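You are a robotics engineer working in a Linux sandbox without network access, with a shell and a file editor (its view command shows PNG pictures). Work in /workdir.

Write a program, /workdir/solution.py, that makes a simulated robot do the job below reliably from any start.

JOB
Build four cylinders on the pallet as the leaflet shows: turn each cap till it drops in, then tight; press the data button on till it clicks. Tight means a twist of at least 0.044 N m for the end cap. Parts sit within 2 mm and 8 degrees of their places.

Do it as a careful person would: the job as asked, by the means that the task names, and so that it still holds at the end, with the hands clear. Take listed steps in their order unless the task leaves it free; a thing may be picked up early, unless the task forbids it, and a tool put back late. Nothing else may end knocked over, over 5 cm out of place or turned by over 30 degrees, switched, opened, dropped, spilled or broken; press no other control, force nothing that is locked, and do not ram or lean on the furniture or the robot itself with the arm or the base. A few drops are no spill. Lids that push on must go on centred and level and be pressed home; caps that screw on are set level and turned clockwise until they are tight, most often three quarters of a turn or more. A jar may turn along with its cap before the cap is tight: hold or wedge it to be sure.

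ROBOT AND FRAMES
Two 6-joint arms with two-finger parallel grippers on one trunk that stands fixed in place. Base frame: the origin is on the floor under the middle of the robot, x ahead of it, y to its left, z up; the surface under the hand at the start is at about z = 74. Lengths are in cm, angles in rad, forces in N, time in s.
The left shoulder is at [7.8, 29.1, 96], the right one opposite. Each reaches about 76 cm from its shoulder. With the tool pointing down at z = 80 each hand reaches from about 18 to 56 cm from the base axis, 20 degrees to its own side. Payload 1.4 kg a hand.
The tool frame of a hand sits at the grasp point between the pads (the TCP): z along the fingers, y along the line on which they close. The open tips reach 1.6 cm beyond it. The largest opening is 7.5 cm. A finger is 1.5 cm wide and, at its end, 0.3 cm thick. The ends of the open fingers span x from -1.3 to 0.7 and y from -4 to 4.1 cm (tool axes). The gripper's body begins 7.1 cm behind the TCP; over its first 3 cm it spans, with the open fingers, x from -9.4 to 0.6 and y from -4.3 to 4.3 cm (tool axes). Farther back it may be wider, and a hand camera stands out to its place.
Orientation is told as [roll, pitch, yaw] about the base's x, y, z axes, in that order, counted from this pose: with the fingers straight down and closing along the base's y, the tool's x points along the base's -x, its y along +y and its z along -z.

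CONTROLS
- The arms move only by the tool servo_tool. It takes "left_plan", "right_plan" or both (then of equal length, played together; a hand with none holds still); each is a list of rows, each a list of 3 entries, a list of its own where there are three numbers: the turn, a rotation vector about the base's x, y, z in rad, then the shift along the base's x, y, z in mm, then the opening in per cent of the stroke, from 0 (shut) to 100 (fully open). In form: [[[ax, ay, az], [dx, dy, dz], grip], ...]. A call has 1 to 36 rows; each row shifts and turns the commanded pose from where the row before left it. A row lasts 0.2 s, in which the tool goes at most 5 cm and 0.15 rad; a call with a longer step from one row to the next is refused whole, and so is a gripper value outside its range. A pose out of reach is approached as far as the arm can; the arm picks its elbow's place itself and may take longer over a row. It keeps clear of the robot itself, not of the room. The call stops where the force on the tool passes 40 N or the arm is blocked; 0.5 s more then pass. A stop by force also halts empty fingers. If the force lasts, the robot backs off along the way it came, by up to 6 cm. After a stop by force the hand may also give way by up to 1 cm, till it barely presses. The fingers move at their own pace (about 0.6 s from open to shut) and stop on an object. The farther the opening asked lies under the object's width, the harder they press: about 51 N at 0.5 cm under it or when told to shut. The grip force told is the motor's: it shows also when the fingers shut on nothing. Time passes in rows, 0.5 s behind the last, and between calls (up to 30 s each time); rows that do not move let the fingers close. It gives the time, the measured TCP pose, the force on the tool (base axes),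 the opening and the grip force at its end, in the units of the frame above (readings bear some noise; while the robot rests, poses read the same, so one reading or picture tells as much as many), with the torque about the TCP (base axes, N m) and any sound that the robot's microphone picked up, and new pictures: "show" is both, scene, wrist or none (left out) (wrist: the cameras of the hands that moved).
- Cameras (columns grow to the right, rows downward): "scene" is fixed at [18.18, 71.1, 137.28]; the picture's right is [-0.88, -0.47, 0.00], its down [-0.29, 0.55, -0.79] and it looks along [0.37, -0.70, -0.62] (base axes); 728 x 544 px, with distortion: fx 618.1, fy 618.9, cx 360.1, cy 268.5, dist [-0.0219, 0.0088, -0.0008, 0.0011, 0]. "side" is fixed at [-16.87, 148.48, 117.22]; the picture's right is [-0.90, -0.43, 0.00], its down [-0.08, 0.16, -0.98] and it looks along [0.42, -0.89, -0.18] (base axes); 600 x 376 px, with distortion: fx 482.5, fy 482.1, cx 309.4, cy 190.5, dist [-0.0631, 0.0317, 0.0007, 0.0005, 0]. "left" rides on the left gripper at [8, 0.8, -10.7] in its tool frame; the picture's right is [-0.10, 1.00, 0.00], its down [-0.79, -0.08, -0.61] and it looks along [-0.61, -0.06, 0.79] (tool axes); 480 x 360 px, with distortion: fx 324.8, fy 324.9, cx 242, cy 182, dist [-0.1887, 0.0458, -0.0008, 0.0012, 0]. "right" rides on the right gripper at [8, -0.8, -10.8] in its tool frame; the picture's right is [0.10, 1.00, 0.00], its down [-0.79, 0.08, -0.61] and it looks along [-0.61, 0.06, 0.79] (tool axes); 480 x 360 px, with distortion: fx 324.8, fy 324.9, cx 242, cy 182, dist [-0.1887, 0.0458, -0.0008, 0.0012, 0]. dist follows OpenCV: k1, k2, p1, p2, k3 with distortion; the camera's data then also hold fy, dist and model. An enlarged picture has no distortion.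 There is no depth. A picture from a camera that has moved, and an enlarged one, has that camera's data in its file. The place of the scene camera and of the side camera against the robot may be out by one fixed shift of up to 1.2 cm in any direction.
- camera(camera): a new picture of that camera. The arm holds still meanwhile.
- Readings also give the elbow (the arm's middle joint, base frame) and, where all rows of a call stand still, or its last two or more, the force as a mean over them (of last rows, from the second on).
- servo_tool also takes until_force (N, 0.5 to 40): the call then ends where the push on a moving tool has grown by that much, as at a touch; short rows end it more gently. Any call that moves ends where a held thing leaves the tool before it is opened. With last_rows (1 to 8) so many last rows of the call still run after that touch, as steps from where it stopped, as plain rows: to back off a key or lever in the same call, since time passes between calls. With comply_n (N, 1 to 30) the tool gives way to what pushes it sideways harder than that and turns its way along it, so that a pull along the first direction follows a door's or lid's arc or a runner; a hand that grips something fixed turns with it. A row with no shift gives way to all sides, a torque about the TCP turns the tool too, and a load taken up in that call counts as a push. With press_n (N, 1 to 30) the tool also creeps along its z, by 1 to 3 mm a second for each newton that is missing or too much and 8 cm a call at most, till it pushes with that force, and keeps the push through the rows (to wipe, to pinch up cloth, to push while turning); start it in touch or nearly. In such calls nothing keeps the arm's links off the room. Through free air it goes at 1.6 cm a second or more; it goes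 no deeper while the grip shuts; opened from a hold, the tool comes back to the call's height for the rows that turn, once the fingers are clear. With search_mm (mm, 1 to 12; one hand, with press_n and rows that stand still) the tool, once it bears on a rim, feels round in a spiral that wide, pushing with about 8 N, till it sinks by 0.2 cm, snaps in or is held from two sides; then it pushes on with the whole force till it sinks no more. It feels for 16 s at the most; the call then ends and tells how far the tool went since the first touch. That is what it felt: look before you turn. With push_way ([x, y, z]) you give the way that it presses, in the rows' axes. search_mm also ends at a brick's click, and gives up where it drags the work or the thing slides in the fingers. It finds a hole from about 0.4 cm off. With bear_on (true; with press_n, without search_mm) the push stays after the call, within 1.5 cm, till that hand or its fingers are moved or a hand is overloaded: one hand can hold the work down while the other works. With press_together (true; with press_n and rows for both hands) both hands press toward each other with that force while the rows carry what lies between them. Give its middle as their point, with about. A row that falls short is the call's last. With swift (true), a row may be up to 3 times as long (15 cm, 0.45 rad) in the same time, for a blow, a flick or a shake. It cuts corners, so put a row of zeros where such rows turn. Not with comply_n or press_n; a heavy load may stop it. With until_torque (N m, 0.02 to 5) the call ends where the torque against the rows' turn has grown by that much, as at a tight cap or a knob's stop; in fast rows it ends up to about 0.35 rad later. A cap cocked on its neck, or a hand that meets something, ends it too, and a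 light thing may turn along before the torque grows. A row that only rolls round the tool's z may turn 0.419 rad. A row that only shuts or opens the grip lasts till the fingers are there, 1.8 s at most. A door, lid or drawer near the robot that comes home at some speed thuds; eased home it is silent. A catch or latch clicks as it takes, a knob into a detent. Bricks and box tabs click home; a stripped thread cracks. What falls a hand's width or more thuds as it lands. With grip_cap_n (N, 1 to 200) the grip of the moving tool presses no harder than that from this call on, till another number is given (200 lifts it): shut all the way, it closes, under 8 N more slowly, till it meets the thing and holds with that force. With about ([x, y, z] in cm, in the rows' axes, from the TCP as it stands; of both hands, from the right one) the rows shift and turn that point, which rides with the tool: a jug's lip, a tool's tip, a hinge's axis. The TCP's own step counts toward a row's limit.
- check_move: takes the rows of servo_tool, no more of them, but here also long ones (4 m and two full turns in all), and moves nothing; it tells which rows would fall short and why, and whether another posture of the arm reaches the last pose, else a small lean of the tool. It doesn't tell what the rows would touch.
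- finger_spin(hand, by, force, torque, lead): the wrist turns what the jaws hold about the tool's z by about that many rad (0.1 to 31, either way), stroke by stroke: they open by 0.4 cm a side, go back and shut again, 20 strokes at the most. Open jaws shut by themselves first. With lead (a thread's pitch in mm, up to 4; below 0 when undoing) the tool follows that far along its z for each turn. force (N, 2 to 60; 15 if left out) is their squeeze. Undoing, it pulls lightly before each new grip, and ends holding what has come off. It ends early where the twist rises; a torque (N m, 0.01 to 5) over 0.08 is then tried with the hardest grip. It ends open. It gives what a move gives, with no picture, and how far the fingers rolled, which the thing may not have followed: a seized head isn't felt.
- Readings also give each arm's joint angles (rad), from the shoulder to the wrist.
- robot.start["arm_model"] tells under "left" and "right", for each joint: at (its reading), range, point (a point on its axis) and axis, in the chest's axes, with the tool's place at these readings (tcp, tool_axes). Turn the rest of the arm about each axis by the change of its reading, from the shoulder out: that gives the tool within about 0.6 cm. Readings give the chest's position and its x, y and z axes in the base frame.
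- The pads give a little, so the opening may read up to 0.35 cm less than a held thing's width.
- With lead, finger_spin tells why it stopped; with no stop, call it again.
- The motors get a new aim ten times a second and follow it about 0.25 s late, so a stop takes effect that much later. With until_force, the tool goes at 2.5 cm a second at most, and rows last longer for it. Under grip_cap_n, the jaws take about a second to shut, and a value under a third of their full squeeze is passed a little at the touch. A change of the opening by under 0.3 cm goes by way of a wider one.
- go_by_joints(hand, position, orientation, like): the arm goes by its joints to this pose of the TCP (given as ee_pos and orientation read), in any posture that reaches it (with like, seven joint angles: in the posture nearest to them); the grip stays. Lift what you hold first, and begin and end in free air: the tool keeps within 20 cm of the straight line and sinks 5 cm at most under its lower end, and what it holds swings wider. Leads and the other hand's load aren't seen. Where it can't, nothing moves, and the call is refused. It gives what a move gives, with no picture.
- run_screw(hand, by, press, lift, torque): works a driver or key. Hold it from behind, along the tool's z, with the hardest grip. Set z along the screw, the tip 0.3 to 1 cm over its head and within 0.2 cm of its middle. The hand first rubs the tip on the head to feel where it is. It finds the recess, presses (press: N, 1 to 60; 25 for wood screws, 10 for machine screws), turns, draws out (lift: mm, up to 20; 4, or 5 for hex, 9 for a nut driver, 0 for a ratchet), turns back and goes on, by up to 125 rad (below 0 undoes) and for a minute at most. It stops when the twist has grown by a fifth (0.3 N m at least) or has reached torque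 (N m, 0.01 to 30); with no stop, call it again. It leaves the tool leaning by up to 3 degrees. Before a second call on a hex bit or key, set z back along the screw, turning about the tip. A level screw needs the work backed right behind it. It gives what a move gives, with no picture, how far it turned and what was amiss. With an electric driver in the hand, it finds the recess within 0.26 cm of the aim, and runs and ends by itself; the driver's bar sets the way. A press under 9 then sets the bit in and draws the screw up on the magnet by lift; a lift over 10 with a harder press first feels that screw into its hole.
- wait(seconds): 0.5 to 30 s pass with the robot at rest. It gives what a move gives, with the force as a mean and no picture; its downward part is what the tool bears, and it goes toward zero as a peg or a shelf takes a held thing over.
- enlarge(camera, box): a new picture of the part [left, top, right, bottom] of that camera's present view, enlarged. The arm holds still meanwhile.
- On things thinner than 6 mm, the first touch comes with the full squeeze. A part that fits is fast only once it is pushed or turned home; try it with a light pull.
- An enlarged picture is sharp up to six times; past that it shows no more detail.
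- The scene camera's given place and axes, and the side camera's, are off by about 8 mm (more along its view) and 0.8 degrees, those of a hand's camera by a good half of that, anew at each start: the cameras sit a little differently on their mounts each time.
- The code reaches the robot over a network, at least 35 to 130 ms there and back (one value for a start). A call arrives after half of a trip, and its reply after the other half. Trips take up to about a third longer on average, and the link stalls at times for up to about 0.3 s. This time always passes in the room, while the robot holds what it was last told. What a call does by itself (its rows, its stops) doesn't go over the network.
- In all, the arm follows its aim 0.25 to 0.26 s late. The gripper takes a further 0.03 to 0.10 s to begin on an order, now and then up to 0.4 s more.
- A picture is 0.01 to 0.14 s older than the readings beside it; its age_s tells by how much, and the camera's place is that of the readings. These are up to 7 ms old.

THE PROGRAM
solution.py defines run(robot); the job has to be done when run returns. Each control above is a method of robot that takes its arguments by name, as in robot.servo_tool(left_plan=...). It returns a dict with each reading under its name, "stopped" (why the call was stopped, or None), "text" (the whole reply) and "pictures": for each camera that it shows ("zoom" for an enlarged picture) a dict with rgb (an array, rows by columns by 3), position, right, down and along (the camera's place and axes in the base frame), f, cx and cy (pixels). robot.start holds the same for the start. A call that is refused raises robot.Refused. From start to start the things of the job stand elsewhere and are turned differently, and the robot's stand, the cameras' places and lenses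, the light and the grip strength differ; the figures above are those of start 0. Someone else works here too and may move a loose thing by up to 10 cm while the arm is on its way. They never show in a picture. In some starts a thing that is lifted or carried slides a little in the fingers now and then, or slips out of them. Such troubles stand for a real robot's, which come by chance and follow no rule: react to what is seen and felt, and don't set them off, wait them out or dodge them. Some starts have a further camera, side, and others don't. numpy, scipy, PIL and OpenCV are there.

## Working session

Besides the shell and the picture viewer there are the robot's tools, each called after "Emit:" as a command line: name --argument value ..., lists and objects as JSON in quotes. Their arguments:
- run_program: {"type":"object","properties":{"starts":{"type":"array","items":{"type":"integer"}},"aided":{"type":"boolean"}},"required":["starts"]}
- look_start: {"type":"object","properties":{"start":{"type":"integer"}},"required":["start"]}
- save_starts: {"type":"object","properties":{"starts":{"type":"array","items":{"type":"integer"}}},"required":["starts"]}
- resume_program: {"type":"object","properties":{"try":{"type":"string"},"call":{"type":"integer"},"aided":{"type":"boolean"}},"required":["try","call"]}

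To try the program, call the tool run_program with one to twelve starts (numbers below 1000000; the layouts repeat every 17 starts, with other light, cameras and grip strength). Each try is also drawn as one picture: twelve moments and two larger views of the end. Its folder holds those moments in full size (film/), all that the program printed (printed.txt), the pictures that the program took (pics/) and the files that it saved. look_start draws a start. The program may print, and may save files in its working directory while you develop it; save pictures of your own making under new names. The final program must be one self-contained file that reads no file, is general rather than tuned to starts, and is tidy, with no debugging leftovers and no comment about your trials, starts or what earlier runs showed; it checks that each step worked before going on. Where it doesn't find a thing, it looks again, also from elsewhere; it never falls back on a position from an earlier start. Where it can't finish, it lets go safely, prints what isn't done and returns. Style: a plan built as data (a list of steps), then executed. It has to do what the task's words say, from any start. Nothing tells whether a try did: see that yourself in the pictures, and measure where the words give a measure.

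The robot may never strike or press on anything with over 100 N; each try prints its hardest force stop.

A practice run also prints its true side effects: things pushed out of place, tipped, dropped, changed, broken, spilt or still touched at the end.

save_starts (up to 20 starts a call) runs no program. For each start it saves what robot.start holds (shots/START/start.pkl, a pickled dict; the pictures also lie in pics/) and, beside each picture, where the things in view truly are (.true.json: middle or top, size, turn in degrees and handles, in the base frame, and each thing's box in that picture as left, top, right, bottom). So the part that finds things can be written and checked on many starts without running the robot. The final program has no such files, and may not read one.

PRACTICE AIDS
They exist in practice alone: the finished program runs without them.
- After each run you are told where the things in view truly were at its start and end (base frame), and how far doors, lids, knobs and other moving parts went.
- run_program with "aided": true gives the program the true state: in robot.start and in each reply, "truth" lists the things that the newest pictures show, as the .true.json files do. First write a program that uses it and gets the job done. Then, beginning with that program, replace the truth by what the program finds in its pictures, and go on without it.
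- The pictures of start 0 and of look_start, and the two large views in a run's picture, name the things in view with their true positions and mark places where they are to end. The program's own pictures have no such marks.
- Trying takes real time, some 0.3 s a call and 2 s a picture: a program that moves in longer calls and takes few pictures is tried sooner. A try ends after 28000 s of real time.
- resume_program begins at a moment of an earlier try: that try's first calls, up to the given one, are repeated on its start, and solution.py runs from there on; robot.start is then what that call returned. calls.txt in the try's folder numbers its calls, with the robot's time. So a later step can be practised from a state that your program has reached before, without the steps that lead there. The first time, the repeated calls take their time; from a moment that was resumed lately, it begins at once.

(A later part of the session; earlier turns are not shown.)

```bash
cd /workdir && cat src/b_vision.py
```

```text
# -------------------------------------------------------------------------------------- seeing

class Shot:
    """An enlarged picture, which has no distortion, and the pose of the camera that took it."""

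    def __init__(self, picture, camera):
        self.rgb = np.asarray(picture["rgb"], np.float32)
        self.camera = camera
        self.f = float(picture["f"])
        self.centre = np.array([picture["cx"], picture["cy"]], float)
        self.size = np.array(self.rgb.shape[1::-1])
        self.tones = None

    def project(self, points):
        seen = (np.asarray(points, float) - self.camera.p) @ self.camera.R
        return seen[..., :2] / np.maximum(seen[..., 2:], 1e-3) * self.f + self.centre

    def on_plane(self, pixel, z):
        """The point at height z that shows at the pixel; far away if the ray does not sink."""
        ray = self.camera.R @ np.r_[(np.asarray(pixel) - self.centre) / self.f, 1.0]
        return self.camera.p + ray * (z - self.camera.p[2]) / min(ray[2], -1e-3)

    def scale(self, point):
        """Pixels to the cm at the point."""
        return self.f / max((point - self.camera.p) @ self.camera.axis, 1.0)

    def shows(self, pixels, margin=4.0):
        return ((pixels > margin) & (pixels < self.size - 1 - margin)).all(-1)

    def colours(self):
        """Hue (degrees, -60 to 300), saturation and value, with the colour cast taken out."""
        if self.tones is None:
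            rgb = cv2.GaussianBlur(self.rgb, (0, 0), 0.7)
            few = rgb[::4, ::4].reshape(-1, 3)
            grey = few[(np.ptp(few, axis=1) < 0.16 * few.max(1)) & (few.max(1) > 90)]
            if len(grey) > 200:
                cast = np.median(grey, 0)
                rgb = rgb * np.clip(cast.mean() / cast, 0.94, 1.06).astype(np.float32)
            hue, saturation, value = cv2.split(cv2.cvtColor(rgb, cv2.COLOR_RGB2HSV))
            self.tones = (hue + 60) % 360 - 60, saturation, value
        return self.tones

    def wire(self, point):
        """A picture in which brass wire near the point stands out as ridges."""
        hue, saturation, _ = self.colours()
        brass = 100 * np.exp(-((hue - 40) / 12) ** 4) * np.clip(saturation / 0.45, 0, 1) ** 2
        thick = max(0.028 * self.scale(point), 0.7)
        return cv2.GaussianBlur(brass, (0, 0), thick) - cv2.GaussianBlur(brass, (0, 0), 2.5 * thick)

    def from_above(self, xs, ys, z):
        """The picture laid flat on a level plane: rows along x, columns along y."""
        grid = np.stack(np.broadcast_arrays(xs[:, None], ys[None, :], z), -1)
        pixels = self.project(grid)
        return sample(self.rgb, pixels), self.shows(pixels)


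def sample(image, pixels):
    pixels = np.clip(pixels, -1e4, 1e4).astype(np.float32)
    return cv2.remap(image, pixels[..., 0], pixels[..., 1], cv2.INTER_LINEAR,
                     borderMode=cv2.BORDER_REPLICATE)


def visible_part(shot, outline, pose, solids):
    """The samples that the shot shows: their points, pixels, outward normals and cues."""
    points = pose @ outline[:, :3]
    pixels = shot.project(points)
    along = unit(shot.project(points + 0.01 * outline[:, 3:6] @ pose.R.T) - pixels)
    normals = along[:, ::-1] * [1, -1]
    outward = shot.project(points + 0.01 * outline[:, 6:9] @ pose.R.T) - pixels
    normals *= np.where((outward * normals).sum(1) < 0, -1, 1)[:, None]
    keep = shot.shows(pixels) & ~hidden(points, shot.camera.p, solids)
    return points[keep], pixels[keep], normals[keep], outline[keep, 9:]


def edge_strength(gradient, cues):
    """How well colour gradients [sample, place, rgb] match the samples' cues."""
    return np.where(cues.any(1)[:, None], (gradient * cues[:, None]).sum(2),
                    0.8 * np.linalg.norm(gradient, axis=2))


def nearest_edges(image, pixels, normals, cues, reach):
    """How far along each normal the best edge (in a grey picture: ridge) lies; NaN for none."""
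    steps = np.arange(-np.ceil(reach) - 3, np.ceil(reach) + 3.1, 0.5)
    across = pixels[:, None] + steps[None, :, None] * normals[:, None]
    along = (normals[:, ::-1] * [1, -1])[:, None]
    profile = sum(sample(image, across + k * along) for k in (-1.5, 0.0, 1.5)) / 3
    if image.ndim == 2:
        strength = gaussian_filter1d(profile, 1.5, axis=1)
    else:
        strength = edge_strength(2 * gaussian_filter1d(profile, 2.0, axis=1, order=1), cues)
    before, here, after = strength[:, :-2], strength[:, 1:-1], strength[:, 2:]
    steps = steps[1:-1]
    peak = (here >= before) & (here > after) & (here > 1.6) & (np.abs(steps) <= reach)
    score = np.where(peak, np.sqrt(np.abs(here)) * np.exp(-1.5 * (steps / reach) ** 2), 0.0)
    best = np.arange(len(pixels)), score.argmax(1)
    bend = np.minimum(before[best] - 2 * here[best] + after[best], -1e-6)
    found = steps[best[1]] + 0.25 * (before[best] - after[best]) / bend
    return np.where(score[best] > 0, found, np.nan)


@dataclass
class Match:
    """A fitted pose; `quality` is the share of the visible outline that lies on edges."""
    pose: Pose
    quality: float = 0.0
    samples: int = 0

    @property
    def weight(self):
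        return (self.quality - 0.45) * self.samples

    def good(self, least=0.55):
        return self.quality >= least and self.samples >= 18


def fit(views, start, prior, spread, reach):
    """Pulls outlines onto the edges in pictures.

    A view is (shot, image, outline_for(eye), solids_for(pose)). The pose is kept near the prior
    by `spread`: three lengths and three angles in the thing's own axes. `reach` is in cm.
    """
    pose, weight = start, np.asarray(spread, float) ** -2
    for share in (1.0, 1.0, 0.6, 0.4, 0.25, 0.0, 0.0, None):
        rows, misses, reaches = [], [], []
        for shot, image, outline_for, solids_for in views:
            points, pixels, normals, cues = visible_part(
                shot, outline_for(pose.inv() @ shot.camera.p), pose, solids_for(pose))
            if len(points) < 8:
                continue
            span = max(2.5, max((share or 0.0) * reach, 0.04) * shot.scale(pose.p))
            motions = [np.broadcast_to(a, points.shape) for a in pose.R.T]
            motions += [np.cross(a, points - pose.p) for a in pose.R.T]
            rows.append(np.stack([((shot.project(points + 1e-3 * m) - pixels) * normals).sum(1)
                                  for m in motions], 1) * 1e3)
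            misses.append(nearest_edges(image, pixels, normals, cues, span))
            reaches.append(np.full(len(points), span))
        if not rows:
            return Match(start)
        slopes, miss, span = np.vstack(rows), np.concatenate(misses), np.concatenate(reaches)
        found, miss = np.isfinite(miss), np.nan_to_num(miss)
        if share is None:
            return Match(pose, float((found & (np.abs(miss) < 0.45 * span)).mean()), len(miss))
        off = np.r_[(pose.p - prior.p) @ pose.R, rotvec(prior.R.T @ pose.R)]
        step = np.zeros(6)
        for tight in (1.0, 0.5, 0.33, 0.25):
            noise = np.maximum(tight * span, 0.7)
            trust = found / (1 + ((miss - slopes @ step) / noise) ** 2) ** 2 / noise ** 2
            trust *= min(1.0, 120 / len(miss))
            step = np.linalg.solve(slopes.T @ (slopes * trust[:, None]) + np.diag(weight),
                                   slopes.T @ (trust * miss) - weight * off)
        pose = pose @ Pose(step[:3], rot(step[3:]))


def best_shift(shot, image, outline, pose, solids, radius, plane):
    """Slides the outline in the plane of two axes; returns its best score and the pose that has it."""
    points, _, normals, cues = visible_part(shot, outline, pose, solids)
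    if len(points) < 8:
        return 0.0, pose
    scale = shot.scale(pose.p)
    pace = max(1.0, 0.035 * scale, radius * scale / 22)
    steps = np.arange(-np.ceil(radius * scale / pace), np.ceil(radius * scale / pace) + 1) * pace / scale
    shifts = np.stack(np.meshgrid(steps, steps), -1).reshape(-1, 2) @ plane.T
    places = shot.project(points[:, None] + shifts[None])
    if image.ndim == 2:
        strength = sample(image, places)
    else:
        soft = cv2.GaussianBlur(image, (0, 0), 0.6 * pace)
        aside = pace * normals[:, None]
        strength = edge_strength(sample(soft, places + aside) - sample(soft, places - aside), cues)
    score = (strength / (np.abs(strength) + 14.0)).mean(0)
    score -= 0.03 * (shifts ** 2).sum(1) / steps[-1] ** 2
    return float(score.max()), pose.shifted(shifts[score.argmax()])


def fit_part(shot, kind, guess, spread, radius, solids=()):
    """Fits a part that lies within `radius` of the guess, as the shot sees it."""
    coil = kind is SPRING and unit(shot.camera.p - guess.p) @ guess.axis < 0.92    # from above it is a tube
    image, outline_for = (shot.wire(guess.p), lambda eye: coil_outline()) if coil else (shot.rgb, kind.outline)
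    view = shot, image, outline_for, lambda pose: kind.solids(pose) + list(solids)
    reach = 0.1 if coil else 0.14
    matches = [fit([view], guess, guess, spread, reach)]
    if not matches[0].good(0.8):
        outline = outline_for(guess.inv() @ shot.camera.p)
        starts = [best_shift(shot, image, outline, guess @ Pose(R=rot(UP * spin)),
                             kind.solids(guess) + list(solids), radius, shot.camera.R[:, :2])
                  for spin in np.arange(12 if coil else 1) * PI / 6]
        matches += [fit([view], start, Pose(guess.p, start.R), spread, reach)
                    for _, start in sorted(starts, key=lambda s: -s[0])[:3]]
    return max(matches, key=lambda match: match.quality)


def fit_fingers(views):
    """Fits the fingers, in the tool frame, to views from a camera whose place is roughly known."""
    matches = []
    for (shot, image, outline_for, _), nearer in itertools.product(views, (0.0, 0.8, -0.8)):
        guess = Pose(nearer * unit(shot.camera.p))
        match = Match(best_shift(shot, image, outline_for(None), guess, [], 1.8, shot.camera.R[:, :2])[1])
        for reach in (0.4, 0.15):
            match = fit(views, match.pose, Pose(), [0.5, 0.5, 0.5, 0.005, 0.005, 0.005], reach)
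        matches.append(match)
    return max(matches, key=lambda match: match.quality)


def fit_pallet(shots, filled, guess, spread, reach, solids=()):
    views = [(shot, shot.rgb, lambda eye: pallet_outline(filled, eye),
              lambda pose: pallet_solids(pose, filled) + list(solids)) for shot in shots]
    return fit(views, guess, guess, spread, reach)


def settle_pallet(shot, filled, guess, solids):
    """Fits the pallet from a rough guess."""
    for reach in (0.6, 0.45, 0.3):
        match = fit_pallet([shot], filled, guess, [1, 1, 1.5, 0.06, 0.06, 0.06], reach, solids)
        guess = match.pose
    return match


def pallet_near(shot, filled, guess, radius, solids):
    """The best match of the pallet within the radius and 7 degrees of the guess, however much is hidden."""
    outline = pallet_outline(filled, guess.inv() @ shot.camera.p)
    poses = [guess @ Pose(R=rot(UP * yaw)) for yaw in np.linspace(-0.12, 0.12, 9)]
    starts = [best_shift(shot, shot.rgb, outline, pose, pallet_solids(pose, filled) + solids, radius, pose.R[:, :2])
              for pose in poses]
    best = Match(guess)
    for _, start in sorted(starts, key=lambda start: -start[0])[:4]:
        if not best.good(0.8):
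            best = max(best, settle_pallet(shot, filled, start, solids), key=lambda match: match.quality)
    return best


def ring_scores(shot, xs, ys, z, radius, cue):
    """For each point of a level plane, how much of a circle about it is an edge (0 to 1).

    The cue is 1 where the outside is the lighter, -1 where it is the darker, 0 for any change.
    """
    pace = xs[1] - xs[0]
    flat, shown = shot.from_above(xs, ys, z)
    flat = cv2.GaussianBlur(flat, (0, 0), 0.9)
    slope = cv2.Sobel(flat, -1, 0, 1) + 1j * cv2.Sobel(flat, -1, 1, 0)
    slope = slope.mean(2) if cue else (slope ** 2).mean(2)
    slope *= shown / (np.abs(slope) + (14.0 if cue else 400.0))
    offsets = np.arange(-int(radius / pace) - 3, int(radius / pace) + 4) * pace
    around = offsets[:, None] + 1j * offsets[None, :]
    band = np.exp(-((np.abs(around) - radius) / pace) ** 2)
    kernel = band / band.sum() * np.exp(1j * np.angle(around) * (1 if cue else 2)) * (cue or 1)
    return sum(cv2.filter2D(part(slope).astype(np.float32), -1, part(kernel).astype(np.float32),
                            borderType=cv2.BORDER_CONSTANT) for part in (np.real, np.imag))


def peaks(scores, apart, least, most):
    """The places of the highest local maxima."""
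    top = (scores >= cv2.dilate(scores, np.ones((apart, apart)))) & (scores > least)
    places = np.argwhere(top)
    chosen = []
    for place in places[np.argsort(-scores[top])]:
        if all(np.abs(place - other).max() > apart // 2 for other in chosen):
            chosen.append(place)
        if len(chosen) == most:
            break
    return chosen


def pallet_candidates(shot, filled, area, most=2):
    """Scores and poses within the area at which the pockets, or what is in them, match the picture."""
    pace, rim = 0.15, 60
    xs, ys = (np.arange(low - rim * pace, high + rim * pace, pace) for low, high in area)
    looks = [(PLATE, POCKET_RADIUS, 1) if not parts
             else (PLATE - POCKET_DEPTH + 2.8, 2.0, -1) if parts[-1] is CAP
             else (PLATE - POCKET_DEPTH + 2.5, 1.95, 0) for parts in filled[:PIN]]
    rings = {}
    for look in set(looks):
        scores = ring_scores(shot, xs, ys, *look)
        rings[look] = cv2.dilate(scores, np.ones((5, 5))) + 0.2 * cv2.blur(scores, (3, 3))
    best = np.full((len(xs) - 2 * rim, len(ys) - 2 * rim), -9.0, np.float32)
    yaws = np.zeros_like(best)
    for yaw in np.arange(0.0, 2 * PI, 0.04):
        total = 0.0
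        for look, centre in zip(looks, POCKETS):
            i, j = (rim + (rot(UP * yaw) @ np.r_[centre, 0.0])[:2] / pace).round().astype(int)
            total = total + rings[look][i:i + best.shape[0], j:j + best.shape[1]]
        yaws[total > best] = yaw
        best = np.maximum(best, total)
    return [(best[i, j], Pose([xs[i + rim], ys[j + rim], PLATE], rot(UP * yaws[i, j])))
            for i, j in peaks(best, 13, 0.7, most)]


def tape_scores(shot, pallet):
    """For each of the MIDDLES, how much yellow tape shows where the work place would then end."""
    xs = pallet.p[0] + np.arange(-15.0, 15.0, 0.5)
    scores = 0.0
    for ys in (MIDDLES - STATION, MIDDLES + STATION):
        pixels = shot.project(np.stack(np.broadcast_arrays(xs[:, None], ys[None, :], TABLE), -1))
        hue, saturation, _ = (sample(tone, pixels) for tone in shot.colours())
        scores += ((np.abs(hue - 56) < 12) & (saturation > 0.35) & shot.shows(pixels)).mean(0)
    return gaussian_filter1d(scores, 5.0) * (np.abs(MIDDLES - pallet.p[1]) < 15.0)


def around(point, reach):
    return [(value - reach, value + reach) for value in point[:2]]


def cap_candidates(shot, area):
    pace = 0.1
    xs, ys = (np.arange(low - 2.5, high + 2.5, pace) for low, high in area)
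    z = TABLE + CAP.height
    rims = cv2.dilate(ring_scores(shot, xs, ys, z, 1.97, -1), np.ones((3, 3)))
    holes = cv2.dilate(ring_scores(shot, xs, ys, z, 0.45, 1), np.ones((5, 5)))
    return [np.array([xs[i], ys[j], TABLE]) for i, j in peaks(np.minimum(rims, holes), 25, 0.33, 8)]


def candidates(shot, kind, area=WORK_AREA):
    """Places on the table within the area where the picture suggests a part of this kind."""
    if kind is CAP:
        return cap_candidates(shot, area)
    hue, saturation, value = shot.colours()
    mask = ((hue > kind.hue[0]) & (hue < kind.hue[1]) & (saturation > kind.pallor)
            & (value * saturation > 14)).astype(np.uint8)
    middle = TABLE + 0.45 * kind.height
    scale = shot.scale(shot.on_plane(shot.size * [0.5, 0.3], middle))
    gap = int((0.6 if kind is SPRING else 0.25) * scale) * 2 + 1
    mask = cv2.morphologyEx(mask, cv2.MORPH_CLOSE, cv2.getStructuringElement(cv2.MORPH_ELLIPSE, (gap, gap)))
    if kind in (BUTTON, SPRING):       # their colour is near that of the tape on the table
        depth = cv2.distanceTransform(mask, cv2.DIST_L2, 5)
        spots = [(place[::-1], depth[tuple(place)] ** 2 * PI)
                 for place in peaks(depth, int(kind.radius * scale) * 2 + 1, 0.3 * kind.radius * scale, 30)]
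    else:
        _, _, stats, centres = cv2.connectedComponentsWithStats(mask)
        spots = zip(centres[1:], stats[1:, cv2.CC_STAT_AREA])
    places = []
    for pixel, size in spots:
        point = shot.on_plane(pixel, middle)
        share = size / (PI * (kind.radius * shot.scale(point)) ** 2)
        if ((0.5 if kind is BUTTON else 0.3) < share < 2.8
                and all(low < value < high for value, (low, high) in zip(point, area))):
            places.append(np.r_[point[:2], TABLE])
    return places


def relief(shot, pose):
    """How steeply the brightness changes across a cap's face: little on its top, much on its underside."""
    rings = np.stack([circle(radius, CAP.height, 36) for radius in np.arange(0.65, 1.8, 0.04)])
    value = sample(shot.colours()[2], shot.project(pose @ rings))
    slope = gaussian_filter1d(value, 1.5, axis=0, order=1, mode="nearest") / 0.04
    return np.median(np.abs(slope).max(0)) / max(np.median(value), 1.0)


def has_its_look(shot, kind, pose):
    """Whether the part's top, where it is fitted, has the colour of its kind; a cap's is also plain."""
    if kind is SPRING:
        points = coil_outline()[:, :3]
    else:
        radius, z = {CAP: (1.2, 0.8), BUTTON: (0.85, 1.33), WIDE_BARREL: (1.87, 2.5),
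                     NARROW_BARREL: (1.87, 2.5)}.get(kind, (0.7 * kind.radius, 0.42))
        points = circle(radius, z, 24)
    pixels = shot.project(pose @ points)[None]
    hue, saturation, value = (sample(tone, pixels)[0] for tone in shot.colours())
    if kind is CAP:
        ground = sample(shot.colours()[2], shot.project(pose @ circle(2.9, 0.0, 24))[None])
        light = pose.p[2] > PLATE or np.median(value) > np.percentile(ground, 40)
        return bool(light and np.median(saturation) < 0.2 and relief(shot, pose) < 1.3)
    return bool(((hue > kind.hue[0] - 3) & (hue < kind.hue[1] + 3)
                 & (saturation > 0.8 * kind.pallor)).mean() > 0.45)


def told_pose(picture):
    """The pose of a picture's camera, as the robot tells it."""
    u, _, v = np.linalg.svd(np.array([picture[axis] for axis in ("right", "down", "along")]).T)
    return Pose(picture["position"], u @ v)


class Eye:
    """A camera that takes enlarged pictures. Its pose is put right by level things that it sees."""

    def __init__(self, robot, name):
        picture = robot.start["pictures"][name]
        self.robot, self.name = robot, name
        self.camera = told_pose(picture)
        self.f = float(picture["f"])
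        self.centre = np.array([picture["cx"], picture["cy"]], float)
        self.bulge = np.array(picture.get("dist", np.zeros(2)))[:2]
        self.size = np.array(np.shape(picture["rgb"])[1::-1], float)

    def call(self, control, **arguments):
        try:
            return control(**arguments)
        except self.robot.Refused as refusal:
            raise Trouble(f"the robot refused a call: {refusal}") from refusal

    def enlarge(self, middle, width):
        half = self.size / 2 * np.clip(width / self.size[0], 1 / 6, 1.0)
        middle = np.clip(middle, half, self.size - half)
        box = [int(round(value)) for value in np.r_[middle - half, middle + half]]
        picture = self.call(self.robot.enlarge, camera=self.name, box=box)["pictures"]["zoom"]
        return Shot(picture, self.viewpoint(picture))

    def viewpoint(self, picture):
        return self.camera

    def pixel(self, point):
        seen = self.camera.inv() @ point
        flat = seen[:2] / max(seen[2], 1.0)
        square = min(flat @ flat, 1.5)
        return self.centre + self.f * flat * (1 + self.bulge[0] * square + self.bulge[1] * square ** 2)

    def look(self, *balls):
        """The whole view, or the part of it that holds these (middle, radius) balls."""
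        if not balls:
            return self.enlarge(self.size / 2, self.size[0])
        corners = np.array([self.pixel(middle) + side * radius * self.f / norm(middle - self.camera.p)
                            for middle, radius in balls for side in (1, -1)])
        return self.enlarge((corners.min(0) + corners.max(0)) / 2,
                            (np.ptp(corners, axis=0) / self.size).max() * self.size[0])

    def solids(self):
        """What of the robot itself hides the view."""
        return []

    def level(self, seen, z):
        """Takes note that a thing seen at this pose stands upright at z; returns its true pose."""
        turn = turn_onto(seen.axis, UP)
        change = Pose().turned(turn, seen.p).shifted(UP * (z - seen.p[2]))
        self.camera = change @ self.camera
        return change @ seen

    def grounded(self, pose, level):
        """Where the line of sight to an upright part meets the table, be the camera level or not."""
        ray = (np.eye(3) if level else turn_onto(pose.axis, UP)) @ (pose.p - self.camera.p)
        return self.camera.p + ray * (TABLE - self.camera.p[2]) / ray[2]

    def find_pallet(self, shot, filled, area, facing):
        """The best match of the pallet within the area, turned by halves so as to face that way."""
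        best, askew = Match(Pose()), copy.copy(shot)
        for tilts in ([UP * 0.0], circle(0.07, 0.0, 6)):   # the camera may be tilted against its reading
            guesses = []
            for tilt in tilts:
                change = Pose().turned(rot(tilt), shot.camera.p)
                askew.camera = change @ shot.camera
                guesses += [(score, change.inv() @ pose) for score, pose in pallet_candidates(askew, filled, area)]
            for _, guess in sorted(guesses, key=lambda guess: -guess[0])[:4]:
                if guess.R[:, 0] @ facing < 0:
                    guess = guess @ Pose(R=rot(UP * PI))
                close = self.look((guess.p, 10.0)) if shot.scale(guess.p) < 12 else shot
                match = settle_pallet(close, filled, guess, self.solids())
                if match.samples > 80 and match.quality > best.quality:
                    best = match
                if best.good(0.7):
                    return best
        return best

    def examine(self, shot, kind, place, slack, screen):
        """The match of a part that stands about at this place on the table, or None."""
        if shot.scale(place) < 24 / kind.radius or not shot.shows(shot.project(place), 2.5 * shot.scale(place)):
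            shot = self.look(kind.ball(place, 0.7))
        spread, solids = [slack, slack, slack, 0.04, 0.04, 1.0], self.solids() + screen
        match = fit_part(shot, kind, Pose(place), spread, 0.6, solids)
        for nearer in (0.0, 1.2, -1.2):
            if match.good(0.33) and not match.good(0.82):
                guess = match.pose.shifted(nearer * unit(shot.camera.p - match.pose.p))
                match = max(match, fit_part(shot, kind, guess, spread, 0.3, solids), key=lambda m: m.quality)
        upright = match.pose.tilt < 0.15 and abs(match.pose.p[2] - TABLE) < 3.2 * slack
        return match if match.good(0.68) and upright and has_its_look(shot, kind, match.pose) else None
```

```bash
cd /workdir && cat src/c_hand.py src/d_route.py
```

```text
# --------------------------------------------------------------------------------------- hands

@functools.lru_cache(maxsize=64)
def hand_points(opening, sign):
    """Balls [x, y, z, radius] in the tool frame that stand for the fingers, body and camera."""
    def line(a, b, count):
        return np.linspace(a, b, count)
    balls = [[[8.7, 0.9 * sign, -11.6, 2.0], [4.0, 0.0, -14.0, 2.0], [-4.4, 0.0, -14.0, 3.8]]]
    for s in (1, -1):
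        y = s * (opening / 2 + 0.15)
        balls += [line([0.45, y, 1.45, 0.15], [0.3, y + s * 0.3, -1.1, 0.35], 5),
                  line([0.3, y + s * 0.3, -1.1, 0.35], [-0.2, y + s * 1.9, -6.4, 0.9], 6),
                  line([-0.55, y, 1.45, 0.15], [-4.7, y + s * 0.2, -3.0, 0.4], 8),
                  line([-4.7, y + s * 0.2, -3.0, 0.4], [-8.9, y + s * 0.4, -5.4, 1.2], 5),
                  line([0.0, s * 3.7, -7.7, 0.7], [-8.8, s * 3.7, -7.7, 0.7], 6)]
    return np.vstack(balls + [line([-8.8, -3.0, -7.7, 0.7], [-8.8, 3.0, -7.7, 0.7], 4)])


def linkage(model, angles):
    """The tool's pose at these joint angles, by the robot's arm model, and its Jacobian."""
    chain, axes, points = Pose(), [], []
    for joint, angle in zip(JOINTS, angles):
        axis, point = unit(np.array(model["axis"][joint])), np.array(model["point"][joint])
        axes.append(chain.R @ axis)
        points.append(chain @ point)
        chain = chain @ Pose().turned(rot(axis * (angle - model["at"][joint])), point)
    tool = chain @ Pose(model["tcp"], rot(rotvec(np.transpose(model["tool_axes"]))))
    return tool, np.vstack([np.cross(axes, tool.p - points).T, np.transpose(axes)])


def joint_angles(model, angles, wanted):
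    """The joint angles, found from these, at which the model's tool comes closest to the pose."""
    weights = np.repeat([1.0, 20.0], 3)
    for _ in range(14):
        tool, jacobian = linkage(model, angles)
        slopes = jacobian * weights[:, None]
        miss = np.r_[wanted.p - tool.p, rotvec(wanted.R @ tool.R.T)] * weights
        step = np.linalg.solve(slopes.T @ slopes + 4.0 * np.eye(6), slopes.T @ miss)
        angles = angles + step / max(1.0, np.abs(step).max() / 0.35)
        if np.abs(step).max() < 0.005:
            break
    return angles


def grasp_pose(kind, place, yaw, lean):
    """The tool's pose with a part that stands at the place between the fingertips."""
    axes = tool_axes(yaw, lean)
    pinch = [0.3 * np.clip(lean / 0.35, -1, 1), 0.0, TIP_Z]
    return Pose(place + UP * (kind.height - kind.bite) - axes @ pinch, axes)


def backed_off(pose, distance):
    return pose.shifted(distance * unit(UP - pose.axis))


def rows_between(a, b, pace):
    """Rows of (turn, shift) that lead from one pose to the other at `pace` cm a row."""
    turn, shift = rotvec(b.R @ a.R.T), b.p - a.p
    if not (norm(shift) < 60.0 and TABLE - 12.0 < b.p[2] < TABLE + 40.0):
        raise Trouble("an arm was about to leave its work space")
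    count = int(max(norm(shift) / pace, norm(turn) / min(0.08 * pace, 0.14))) + 1
    return [(turn / count, shift / count)] * count


class Hand(Eye):
    """An arm with its gripper and camera. Its pose is the reading, put right by what it sees."""

    def __init__(self, robot, side):
        super().__init__(robot, side)
        self.sign = 1.0 if side == "left" else -1.0
        self.base = np.array(robot.start["chest position"]) + [6.0, 30.0 * self.sign, 0.0]
        self.model = robot.start["arm_model"][side]
        self.offsets, self.doubt = np.zeros(6), np.diag(PLAY ** 2)     # of the joints from their readings
        self.learnt_at = np.full(6, np.inf)    # the joint angles at which these were last learnt
        self.skew, self.sag, self.mount = np.eye(3), 0.0, Pose()       # what they leave unexplained
        self.load = 0.0                        # the force with which it is told to press down
        self.clicked = False                   # whether a click was heard as it moved
        self.note(robot.start)
        self.mount = self.told_mount = self.pose.inv() @ told_pose(robot.start["pictures"][side])
        self.locate(self.reading)
        self.opening = self.width
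        self.kind, self.grip = None, None      # what it holds, and its pose in the tool frame

    def note(self, reply):
        self.reply = reply
        self.width = reply[f"{self.name}_grip_width"]
        self.force = np.array(reply[f"{self.name}_force"])
        self.clicked |= any(sound in str(reply.get("heard")) for sound in ("click", "snap"))
        self.angles = np.array(reply[f"{self.name}_joint angles"])[JOINTS]
        axes = Rotation.from_euler("xyz", reply[f"{self.name}_orientation"]).as_matrix() @ DOWNWARD
        self.locate(Pose(reply[f"{self.name}_ee_pos"], axes))

    def locate(self, reading):
        self.reading = reading
        told, true = (linkage(self.model, self.angles + offsets)[0] for offsets in (0.0, self.offsets))
        pose = reading @ told.inv() @ true
        self.pose = Pose(pose.p + UP * self.sag, pose.R @ self.skew)
        self.camera = self.pose @ self.mount

    def viewpoint(self, picture):
        self.locate(told_pose(picture) @ self.told_mount.inv())    # the arm may have settled since
        return self.camera

    @property
    def part(self):
        return self.pose @ self.grip

    @property
    def lowest(self):
        """The height of the lowest corner of the fingertips."""
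        return min((self.pose @ finger_corners(side, self.width)[0])[:, 2].min() for side in (1, -1))

    def fingers(self):
        return [solid(self.pose @ body, 0.04) for side in (1, -1) for body in finger_corners(side, self.width)]

    def solids(self):
        beam = solid(list(itertools.product(*zip(*BEAM))), 0.3)
        return self.fingers() + [beam] + ([self.kind.hull(self.part, 0.04)] if self.kind else [])

    def learn(self, seen, z, noise):
        """Updates the joints' offsets, as a Kalman filter does, by a thing that stands upright at z."""
        jacobian = linkage(self.model, self.angles + self.offsets)[1]
        lever = np.cross(jacobian[3:].T, seen.p - self.pose.p)
        slopes = np.vstack([jacobian[3:5], jacobian[2] + lever[:, 2]])
        miss = np.r_[rotvec(turn_onto(seen.axis, UP))[:2], z - seen.p[2]]
        spread = slopes @ self.doubt @ slopes.T + np.diag(noise ** 2)
        spread *= max(1.0, miss @ np.linalg.solve(spread, miss) / 9.0)     # a wild one counts less
        gain = self.doubt @ slopes.T @ np.linalg.inv(spread)
        self.offsets = self.offsets + gain @ miss
        self.doubt = self.doubt - gain @ slopes @ self.doubt + np.diag((0.01 * PLAY) ** 2)
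        self.learnt_at = self.angles
        self.locate(self.reading)

    def level(self, seen, z):
        news, seen = min(1.0, np.abs(self.angles - self.learnt_at).max() / 0.4), self.pose.inv() @ seen
        self.skew, self.sag = np.eye(3), 0.0
        self.locate(self.reading)
        if news > 0.2:
            noise = np.array([0.008, 0.008, 0.2] if z == PLATE else [0.02, 0.02, 0.35])
            self.learn(self.pose @ seen, z, noise / np.sqrt(news))
        turn = turn_onto((self.pose @ seen).axis, UP)
        self.skew = rot(rotvec(self.pose.R.T @ turn @ self.pose.R))
        self.sag = z - (self.pose @ seen).turned(turn, self.pose.p).p[2]
        self.locate(self.reading)
        return self.pose @ seen

    def posture(self, pose):
        """For a pose of the tool: the wrist's distance from the shoulder, its bend past its end, its roll."""
        wrist = pose @ [-4.4, 0.0, -16.65] - self.base
        out = unit(wrist * [1, 1, 0])
        lean = np.arctan2(pose.axis @ out, -pose.axis[2])
        far = wrist @ out - 2.0 - 7.38 * np.sin(lean)
        high = wrist[2] + 7.38 * np.cos(lean)
        span = np.hypot(far, high)
        elbow = np.arccos(np.clip((span ** 2 + 25.23 ** 2 - 26.4 ** 2) / (2 * span * 25.23), -1.0, 1.0))
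        bend = np.arctan2(high, far) - elbow - lean - 0.21 - self.offsets[3]
        return span, bend, wrap(yaw_and_lean(pose.R)[0] - bearing(out))

    def reaches(self, pose, spare):
        """Whether the joints can take the tool there, with `spare` cm of the arm's length left."""
        span, bend, roll = self.posture(pose)
        return bool(14.0 < span < 51.4 - spare and bend < -0.04 * spare and abs(roll) < 1.85)

    def unease(self, pose):
        """A cost for coming near the end of the arm's stretch or of the wrist's bend."""
        span, bend, _ = self.posture(pose)
        return 0.2 * max(0.0, span - 47.0) ** 2 + 12.0 * max(0.0, bend + 0.12)

    def polar(self, pose):
        """A pose as distance from the arm's axis, bearing, height, yaw beyond the bearing, lean."""
        out = pose.p - self.base
        yaw, lean = yaw_and_lean(pose.R)
        return np.array([norm(out[:2]), bearing(out), pose.p[2], wrap(yaw - bearing(out)), lean])

    def from_polar(self, far, angle, z, yaw, lean):
        return Pose(self.base * [1, 1, 0] + far * heading(angle) + z * UP, tool_axes(angle + yaw, lean))

    def mirrored(self, far, angle, z, yaw, lean):
        """This hand's counterpart of a pose of the left hand."""
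        return self.from_polar(far, self.sign * angle, z, self.sign * yaw, lean)

    def send(self, rows, **options):
        """Plays rows of (turn, shift in cm); returns why they were stopped, or None."""
        grip = float(np.clip(100 * self.opening / STROKE, 0, 100))
        shortfalls = 0
        while rows:
            plan = [[[float(a) for a in turn], [10 * float(d) for d in shift], grip] for turn, shift in rows[:36]]
            self.note(self.call(self.robot.servo_tool, **{f"{self.name}_plan": plan}, **options))
            short = re.search(r"out of reach.*?row (\d+)", self.reply["text"])     # such a row is the call's last
            rows, shortfalls = rows[int(short[1]) if short else 36:], shortfalls + bool(short)
            if self.reply["stopped"] or shortfalls > 8:
                return self.reply["stopped"] or "out of reach"
        return None

    def aim(self, goal, load=0.0):
        """The reading to send the soft arm to, so that the tool is at the goal and presses down so hard."""
        angles = self.angles + self.offsets
        angles = joint_angles(self.model, angles, linkage(self.model, angles)[0] @ self.pose.inv() @ goal)
        true, jacobian = linkage(self.model, angles)
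        wrench = -load * np.r_[UP, np.cross(TIP_Z * goal.axis, UP)]
        told, _ = linkage(self.model, angles - self.offsets + jacobian.T @ wrench / STIFFNESS)
        return Pose(goal.p - UP * self.sag, goal.R @ self.skew.T) @ true.inv() @ told

    def move(self, *goals, pace=3.0):
        """Goes through the poses in straight lines, at `pace` cm a row; stretched, the arm would swing."""
        way, rows = [self.reading] + [self.aim(goal) for goal in goals], []
        for a, b in zip(way, way[1:]):
            span = max(self.posture(a)[0], self.posture(b)[0])
            rows += rows_between(a, b, min(pace, np.interp(span, [45.0, 49.0], [3.0, 1.2])))
        stopped = self.send(rows)
        if stopped:
            raise Trouble(f"the {self.name} arm was stopped: {stopped}")

    def dip(self, goal, rise, fall):
        """Rises, moves as from here to the goal, and comes down, always from the same side.

        Coming the same way each time leaves the joints' friction the same, so small moves are true.
        """
        out = unit((self.pose.p - self.base) * [1, 1, 0])
        top = goal.shifted(UP * rise)
        self.move(self.pose.shifted(UP * rise), top.shifted(0.3 * (np.cross(UP, out) - out)),
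                  top.shifted(-0.4 * UP), top.shifted(-fall * UP), pace=0.7)

    def settle(self, goal, leeway=0.0):
        """Comes down to a pose that is near, and puts right what the soft joints leave over."""
        self.move(goal, pace=0.8)
        for slack in np.linspace(0.2, 0.45, 10):
            off = self.pose.p - goal.p
            say("grasp err", off)
            if off[2] > 0.2 and self.force[2] > 8.0:       # a finger has come down on something
                return False
            if norm(off[:2]) > slack or off[2] < -0.7 * slack - leeway:
                self.dip(goal, 1.8, 1.6)
            elif off[2] > 0.5 * slack + leeway:
                self.move(self.pose.shifted(-UP * min(0.65 * off[2], 0.5)), pace=0.3)
            else:
                return True
        return False

    def strongest(self, goal):
        """The hardest that the fingertips can press at the goal."""
        return 10.0 * GIVE / norm(self.aim(goal, 10.0).p - self.aim(goal).p)

    def press(self, *stages, pace=0.6, **options):
        """Goes through (pose, load) stages, pressing straight down; returns why it stopped, or None."""
        way = [self.aim(*stage) for stage in ((self.pose, self.load),) + stages]
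        stopped = self.send([row for a, b in zip(way, way[1:]) for row in rows_between(a, b, pace)],
                            **options)
        self.load = 0.0 if stopped else stages[-1][1]
        return stopped

    def rise(self, height):
        """Takes any load off, and goes straight up."""
        self.press((self.pose, 0.0), (self.pose.shifted(UP * height), 0.0), pace=0.8)

    def rest(self, rows=1, **options):
        return self.send([(np.zeros(3), np.zeros(3))] * rows, **options)

    def open(self, width, **options):
        self.opening = width
        self.rest(2, **options)

    def way_point(self, far, angle, z, yaw, lean):
        """A pose on the way: clear of the beam and the shoulder, leaning as much as its reach asks for."""
        far = max(far, np.interp(z, [93.0, 99.0], [21.5 + 9.0 * lean, 0.0]))
        balls = hand_points(STROKE, self.sign)
        pose = self.from_polar(far, angle, z, yaw, lean)
        while (box_distance(pose @ balls[:, :3], *BEAM) - balls[:, 3]).min() < 2.0:
            pose = pose.shifted([0.5, 0.0, 0.0])
        poses = [Pose(pose.p, tool_axes(angle + yaw, lean + more)) for more in np.arange(0.0, 0.6, 0.05)]
        return next((pose for spare in (1.5, 0.5) for pose in poses if self.reaches(pose, spare)), poses[0])

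    def travel(self, goal, opening=None):
        """Goes up, draws in, swings round, reaches out and comes down to the goal."""
        a, b = self.polar(self.pose), self.polar(goal)
        way = []
        if norm((goal.p - self.pose.p)[:2]) > 5.0 or abs(a[3] - b[3]) > 0.6:
            near = min(a[0], b[0], 44.0 if abs(a[1] - b[1]) > 0.12 else np.inf)
            stops = [a, np.r_[a[:2], max(a[2], CRUISE), a[3:]],
                     np.r_[min(a[0], near), a[1], max(a[2], CRUISE), a[3], min(a[4], max(b[4], 0.3))],
                     np.r_[min(b[0], near), b[1], max(b[2], CRUISE), b[3], min(b[4], max(a[4], 0.3))],
                     np.r_[b[:2], max(b[2], CRUISE), b[3:]]]
            for start, end in zip(stops, stops[1:]):
                count = int(np.abs((end - start) * [1, start[0], 1, 25, 25]).max() / 7 + 0.99)
                way += [self.way_point(*stop) for stop in np.linspace(start, end, count + 1)[1:]]
        self.opening = self.opening if opening is None else opening
        self.move(*way, goal, pace=3.0)
        if norm(goal.p - self.pose.p) > 0.9 and self.force[2] < 8.0:
            self.move(goal)
        if norm(goal.p - self.pose.p) > 2.0:
            raise Trouble(f"the {self.name} arm did not get where it was sent")

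    def find_fingers(self):
        """Fits the fingers' outlines at two openings; the match shows how the camera sits off its place."""
        views = []
        for width in (7.0, 2.0):
            self.open(width)
            shot = self.look((self.pose @ [0.6, 0.0, 0.0], 0.375 * self.width + 1.7))
            shot.camera = self.told_mount
            views.append((shot, shot.rgb, lambda eye, w=self.width: finger_outline(w), lambda pose: []))
        match = fit_fingers(views)
        say("fingers", self.name, match.pose.p, match.quality)
        return match

    def calibrate(self, poses):
        """Learns where the camera sits, from the first of these poses at which the fingers show well."""
        best = Match(Pose())
        for pose in poses:
            if not best.good(0.75):
                self.travel(pose)
                best = max(best, self.find_fingers(), key=lambda match: match.quality)
        if not best.good(0.55):
            raise Trouble(f"the {self.name} hand's camera does not show its fingers")
        self.mount = best.pose.inv() @ self.told_mount
        self.locate(self.reading)

    def find_part(self, kind, place, screen, others=()):
        """The pose of a part of this kind on the table near the place, and not one of the others."""
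        for balls, reach in (([kind.ball(place, 2.5)], 3.5), ([], 13.0)):
            shot = self.look(*balls)
            near = [spot for spot in candidates(shot, kind, around(place, reach))
                    if all(norm(spot - other) > min(2.5, norm(spot - place)) for other in others)]
            for other in sorted(near, key=lambda spot: norm(spot - place))[:4] + [place] * len(balls):
                match = self.examine(shot, kind, other, 0.6, screen)
                if match:
                    return self.level(match.pose, TABLE)
        return None

    def grasp(self, kind, seen, yaw, lean, screen):
        """Closes in on a part that was seen from the hover, grips and lifts it; False if it is gone."""
        gap = kind.bite + 0.9
        self.move(backed_off(grasp_pose(kind, seen.p, yaw, lean), gap), pace=1.2)
        shot = self.look(kind.ball(seen.p, 0.6))
        match = fit_part(shot, kind, seen, [0.3, 0.3, 0.3, 0.02, 0.02, 1.0], 0.5, self.solids() + screen)
        if not match.good():
            self.move(backed_off(self.pose, HOVER - gap), pace=1.2)
            return False
        seen = self.level(match.pose, TABLE)
        if not self.settle(grasp_pose(kind, seen.p, yaw, lean)):
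            raise Trouble(f"the fingers did not get round the {kind.name}")
        self.opening = 0.0
        self.rest(6, grip_cap_n=kind.squeeze)
        self.kind, self.grip = kind, self.pose.inv() @ seen
        for _ in range(3):                     # till it shows over the pallet
            self.move(backed_off(self.pose, 2.5), pace=1.0)
            if hidden(self.part @ circle(kind.radius, kind.height), self.camera.p, screen).mean() < 0.4:
                break
        self.check_hold(solids=screen)
        return True

    def holds(self):
        return self.kind is not None and -0.5 < self.width - self.kind.width < 0.4

    def check_hold(self, shot=None, solids=()):
        """Makes sure that the part is still held, and sees how it lies in the fingers."""
        kind = self.kind
        if not self.holds():
            raise Trouble(f"the {kind.name} is not in the fingers")
        shot = shot or self.look(kind.ball(self.part.p, 0.6))
        solids, pinch = self.fingers() + list(solids), self.pose @ (UP * TIP_Z)
        match = fit_part(shot, kind, self.part, [0.3, 0.3, 0.3, 0.06, 0.06, 1.0], 0.3, solids)
        for pivot in 0.15 * np.array([0, 1, -1, 2, -2, 3, -3]):
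            if not match.good(0.7):            # it may have slid or pivoted
                guess = self.part.turned(rot(pivot * self.pose.R[:, 1]), pinch)
                other = fit_part(shot, kind, guess, [0.9, 0.9, 0.9, 0.06, 0.06, 1.0], 0.9, solids)
                between = abs((self.pose.inv() @ other.pose @ (UP * (kind.height - kind.bite)))[1]) < 0.25
                if between and other.good(max(0.72, match.quality + 0.15)):
                    match = other
        if not match.good(0.45):
            raise Trouble(f"the {kind.name} is not seen in the fingers")
        self.grip = self.pose.inv() @ match.pose
        say("grip", self.grip @ (UP * (kind.height - kind.bite)), self.grip.axis, self.width)

    def placing(self, point):
        """The tool's pose at which the held part stands upright on the point."""
        part = self.part
        return self.pose.turned(turn_onto(part.axis, UP), part.p).shifted(point - part.p)

    def release(self):
        gap = 0.55 if self.kind is SPRING else 1.0         # wider, the tips could catch in the barrel
        self.opening, self.kind = self.width + gap, None
        self.rest(4)


# -------------------------------------------------------------------------------------- routes

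LEANS = np.r_[np.arange(-0.6, 0.85, 0.1), 0.85, 0.9]
STEEPEST = 0.82                            # with more lean the camera is too low to see into the pallet
SWINGS = np.arange(-1.75, 1.76, 0.25)      # the hand's yaw beyond the line from its shoulder
NOTCH = PI / 6                             # how much farther a cap is turned for each try on its barrel
GAPE = 1.6                                 # how much wider than a part the fingers open for it


@dataclass(eq=False)
class Loose:
    """A part that stands on the table."""
    kind: Kind
    place: np.ndarray


@dataclass
class Carry:
    """One hand takes a part at one yaw and puts it down at another; its lean stays the same."""
    cost: float
    hand: Hand
    lean: float
    take: float
    put: float
    to: np.ndarray


class Room:
    """What a hand has to keep clear of: the robot, the pallet, the parts and the next work places."""

    def __init__(self, middle, pallet, filled, loose, tried):
        self.middle, self.pallet, self.tried, self.known = middle, pallet, tried, {}
        posts = [[*part.place[:2], part.kind.radius, TABLE + part.kind.height] for part in loose]
        posts += [[*(pallet @ np.r_[centre, 0.0])[:2], parts[0].radius, PLATE + parts[-1].seat + parts[-1].height]
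                  for centre, parts in zip(POCKETS + ((0.0, 0.0),), filled) if parts]
        self.posts, self.screen = np.reshape(posts, (-1, 4)), pallet_screen(pallet, filled)

    def clearance(self, hand, pose, opening, at):
        """The least gap about the hand, leaving out what stands at the point that it works on."""
        balls = hand_points(opening, hand.sign)
        points, radii = pose @ balls[:, :3], balls[:, 3]
        posts = self.posts[np.linalg.norm(self.posts[:, :2] - at[:2], axis=1) > 1.5, None]
        aside = np.linalg.norm(points[:, :2] - posts[..., :2], axis=-1) - posts[..., 2]
        gaps = [box_distance(points, *BEAM) - 0.4,
                np.linalg.norm((points - hand.base)[:, :2], axis=1) - 8.0,
                np.where(balls[:, 2] < -5.0, points[:, 2] - TABLE - 0.5, np.inf),
                *box_distance(np.stack([aside, points[:, 2] - posts[..., 3]], -1), -np.inf, 0.0)]
        if at[2] < TABLE + 1.0:
            half = np.r_[np.add(PLATE_HALF, 0.1), 0.0]
            gaps.append(box_distance(self.pallet.inv() @ points, -half - 5.0 * UP, half))
        return float((np.min(gaps, axis=0) - radii).min())

    def trespass(self, hand, pose, kind, place):
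        """How much of the hand is low beyond the tapes, where other things may stand close to the part."""
        balls = hand_points(kind.width + GAPE, hand.sign)
        points = pose @ balls[:, :3]
        depths = np.array([np.abs(points[:, 1] - self.middle) - STATION, TABLE + 7.0 - points[:, 2],
                           np.linalg.norm((points - place)[:, :2], axis=1) - kind.radius - 1.5])
        return float(((depths + balls[:, 3]) / 2.0).clip(0.0, 1.0).prod(0).sum())

    def strain(self, hand, kind, place, swing, lean):
        """How awkward it is to hold the part at the place in this way; infinite where it can't be."""
        yaw = bearing(place - hand.base) + swing
        pose = grasp_pose(kind, place, yaw, lean)
        on_table = place[2] < TABLE + 1.0
        above = backed_off(pose, HOVER) if on_table else pose.shifted(UP * 3.0)
        if not (hand.reaches(pose, 0.8) and hand.reaches(above, 0.3) and (on_table or lean < STEEPEST)):
            return np.inf
        gap = min(self.clearance(hand, pose, kind.width + GAPE, place),
                  self.clearance(hand, above, kind.width + GAPE, place) - 0.7)
        if on_table and place[0] > self.pallet.p[0] + 4.0:     # the leaflet may lean right behind it
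            body = pose @ np.array([[-9.4, -4.3, -7.1], [-9.4, 4.3, -7.1]]) - place
            gap = min(gap, max(0.3, (3.5 + 0.3 * body[:, 2] - body[:, 0]).min()))
        sight_line = np.linspace(place, above @ hand.mount.p, 12)
        gap = min(gap, box_distance(sight_line, *BEAM).min() - 0.5 * kind.radius - 0.3)
        if gap < 0.1:
            return np.inf
        failures = sum(other is hand and norm(at - place) < 3.0 and abs(wrap(turn - yaw)) < 0.3
                       for other, at, turn in self.tried)
        strain = (0.35 * swing ** 2 + 2.0 * max(0.0, 1.4 - gap) ** 2 + 0.3 * failures
                  + max(hand.unease(pose), hand.unease(above))
                  + 0.3 * self.trespass(hand, pose, kind, place))
        if on_table and norm(place - self.pallet.p) < 22.0:
            rim = place + circle(kind.radius, kind.height / 2)
            strain += 6.0 * hidden(rim, backed_off(pose, 2.0) @ hand.mount.p, self.screen).mean() ** 2
        return strain

    def sweep(self, hand, place, lean):
        """The strain of the best range of swings for turning a cap at the place, and these swings."""
        ranges = [NOTCH * (notches / 2 - np.arange(notches + 1)) for notches in (3, 2, 1)]
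        return min(((max(self.strain(hand, CAP, place, swing, lean) for swing in swings[[0, -1]])
                     + 0.7 * (4 - len(swings)), swings) for swings in ranges), key=lambda pair: pair[0])

    def stance(self, hand, kind, place, swing, lean):
        """A swing and a lean, as near to these as may be, at which the hand is at ease at the place."""
        return min(itertools.product(swing * np.array([1.0, 0.85, 0.7, 0.55]), LEANS[LEANS > lean - 0.06]),
                   key=lambda way: self.strain(hand, kind, place, *way) + 4.0 * norm(np.subtract(way, (swing, lean))))

    def best_yaws(self, hand, kind, place):
        """For each lean, the least strain and the yaw that has it."""
        key = hand.name, kind.name, tuple(place)
            if kind is CAP and place[2] > TABLE + 1.0:
                best = [(strain, swings[0]) for strain, swings in (self.sweep(hand, place, lean) for lean in LEANS)]
            else:
                straight = wrap(-bearing(place - hand.base))       # square to the beam
                best = [min((self.strain(hand, kind, place, swing, lean), swing) for swing in [*SWINGS, straight])
                        for lean in LEANS]
            self.known[key] = [(strain, bearing(place - hand.base) + swing) for strain, swing in best]

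    def carries(self, hands, kind, start, end):
        """The ways to take a part from one place to another, the best first."""
        ways = []
        for hand in hands:
            takes, puts = self.best_yaws(hand, kind, start), self.best_yaws(hand, kind, end)
            for lean, (first, take), (second, put) in zip(LEANS, takes, puts):
                cost = first + second + abs(lean - 0.2) + 4.0 * max(0.0, lean - 0.35) ** 2
                if end[2] > TABLE + 1.0:       # a fit is seen best with a little lean
                    cost += 8.0 * max(0.0, lean - 0.35) ** 2 + 6.0 * max(0.0, 0.1 - lean)
                ways.append(Carry(cost + 0.01 * norm(end - hand.base), hand, lean, take, put, end))
        return sorted((way for way in ways if way.cost < np.inf), key=lambda way: way.cost)

    def free_spots(self, places, near, most, least_room):
        """Open spots between the given places on the table, the roomy and the near ones first."""
        spots = []
        for a, b in itertools.combinations_with_replacement(places, 2):
            spot = (a + b) / 2
            room = min([norm(spot[:2] - post[:2]) - post[2] for post in self.posts]
                       + [box_distance((self.pallet.inv() @ spot)[:2], -np.array(PLATE_HALF), PLATE_HALF)])
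            if room > least_room and 24.0 < spot[0] < self.pallet.p[0] + 4.0 and abs(spot[1] - self.middle) < 25.0:
                spots.append((norm(spot - near) - 3.0 * min(room, 7.0), len(spots), spot))
        chosen = []
        for *_, spot in sorted(spots):
            if len(chosen) < most and all(norm(spot - other) > 7.0 for other in chosen):
                chosen.append(spot)
        return chosen
```

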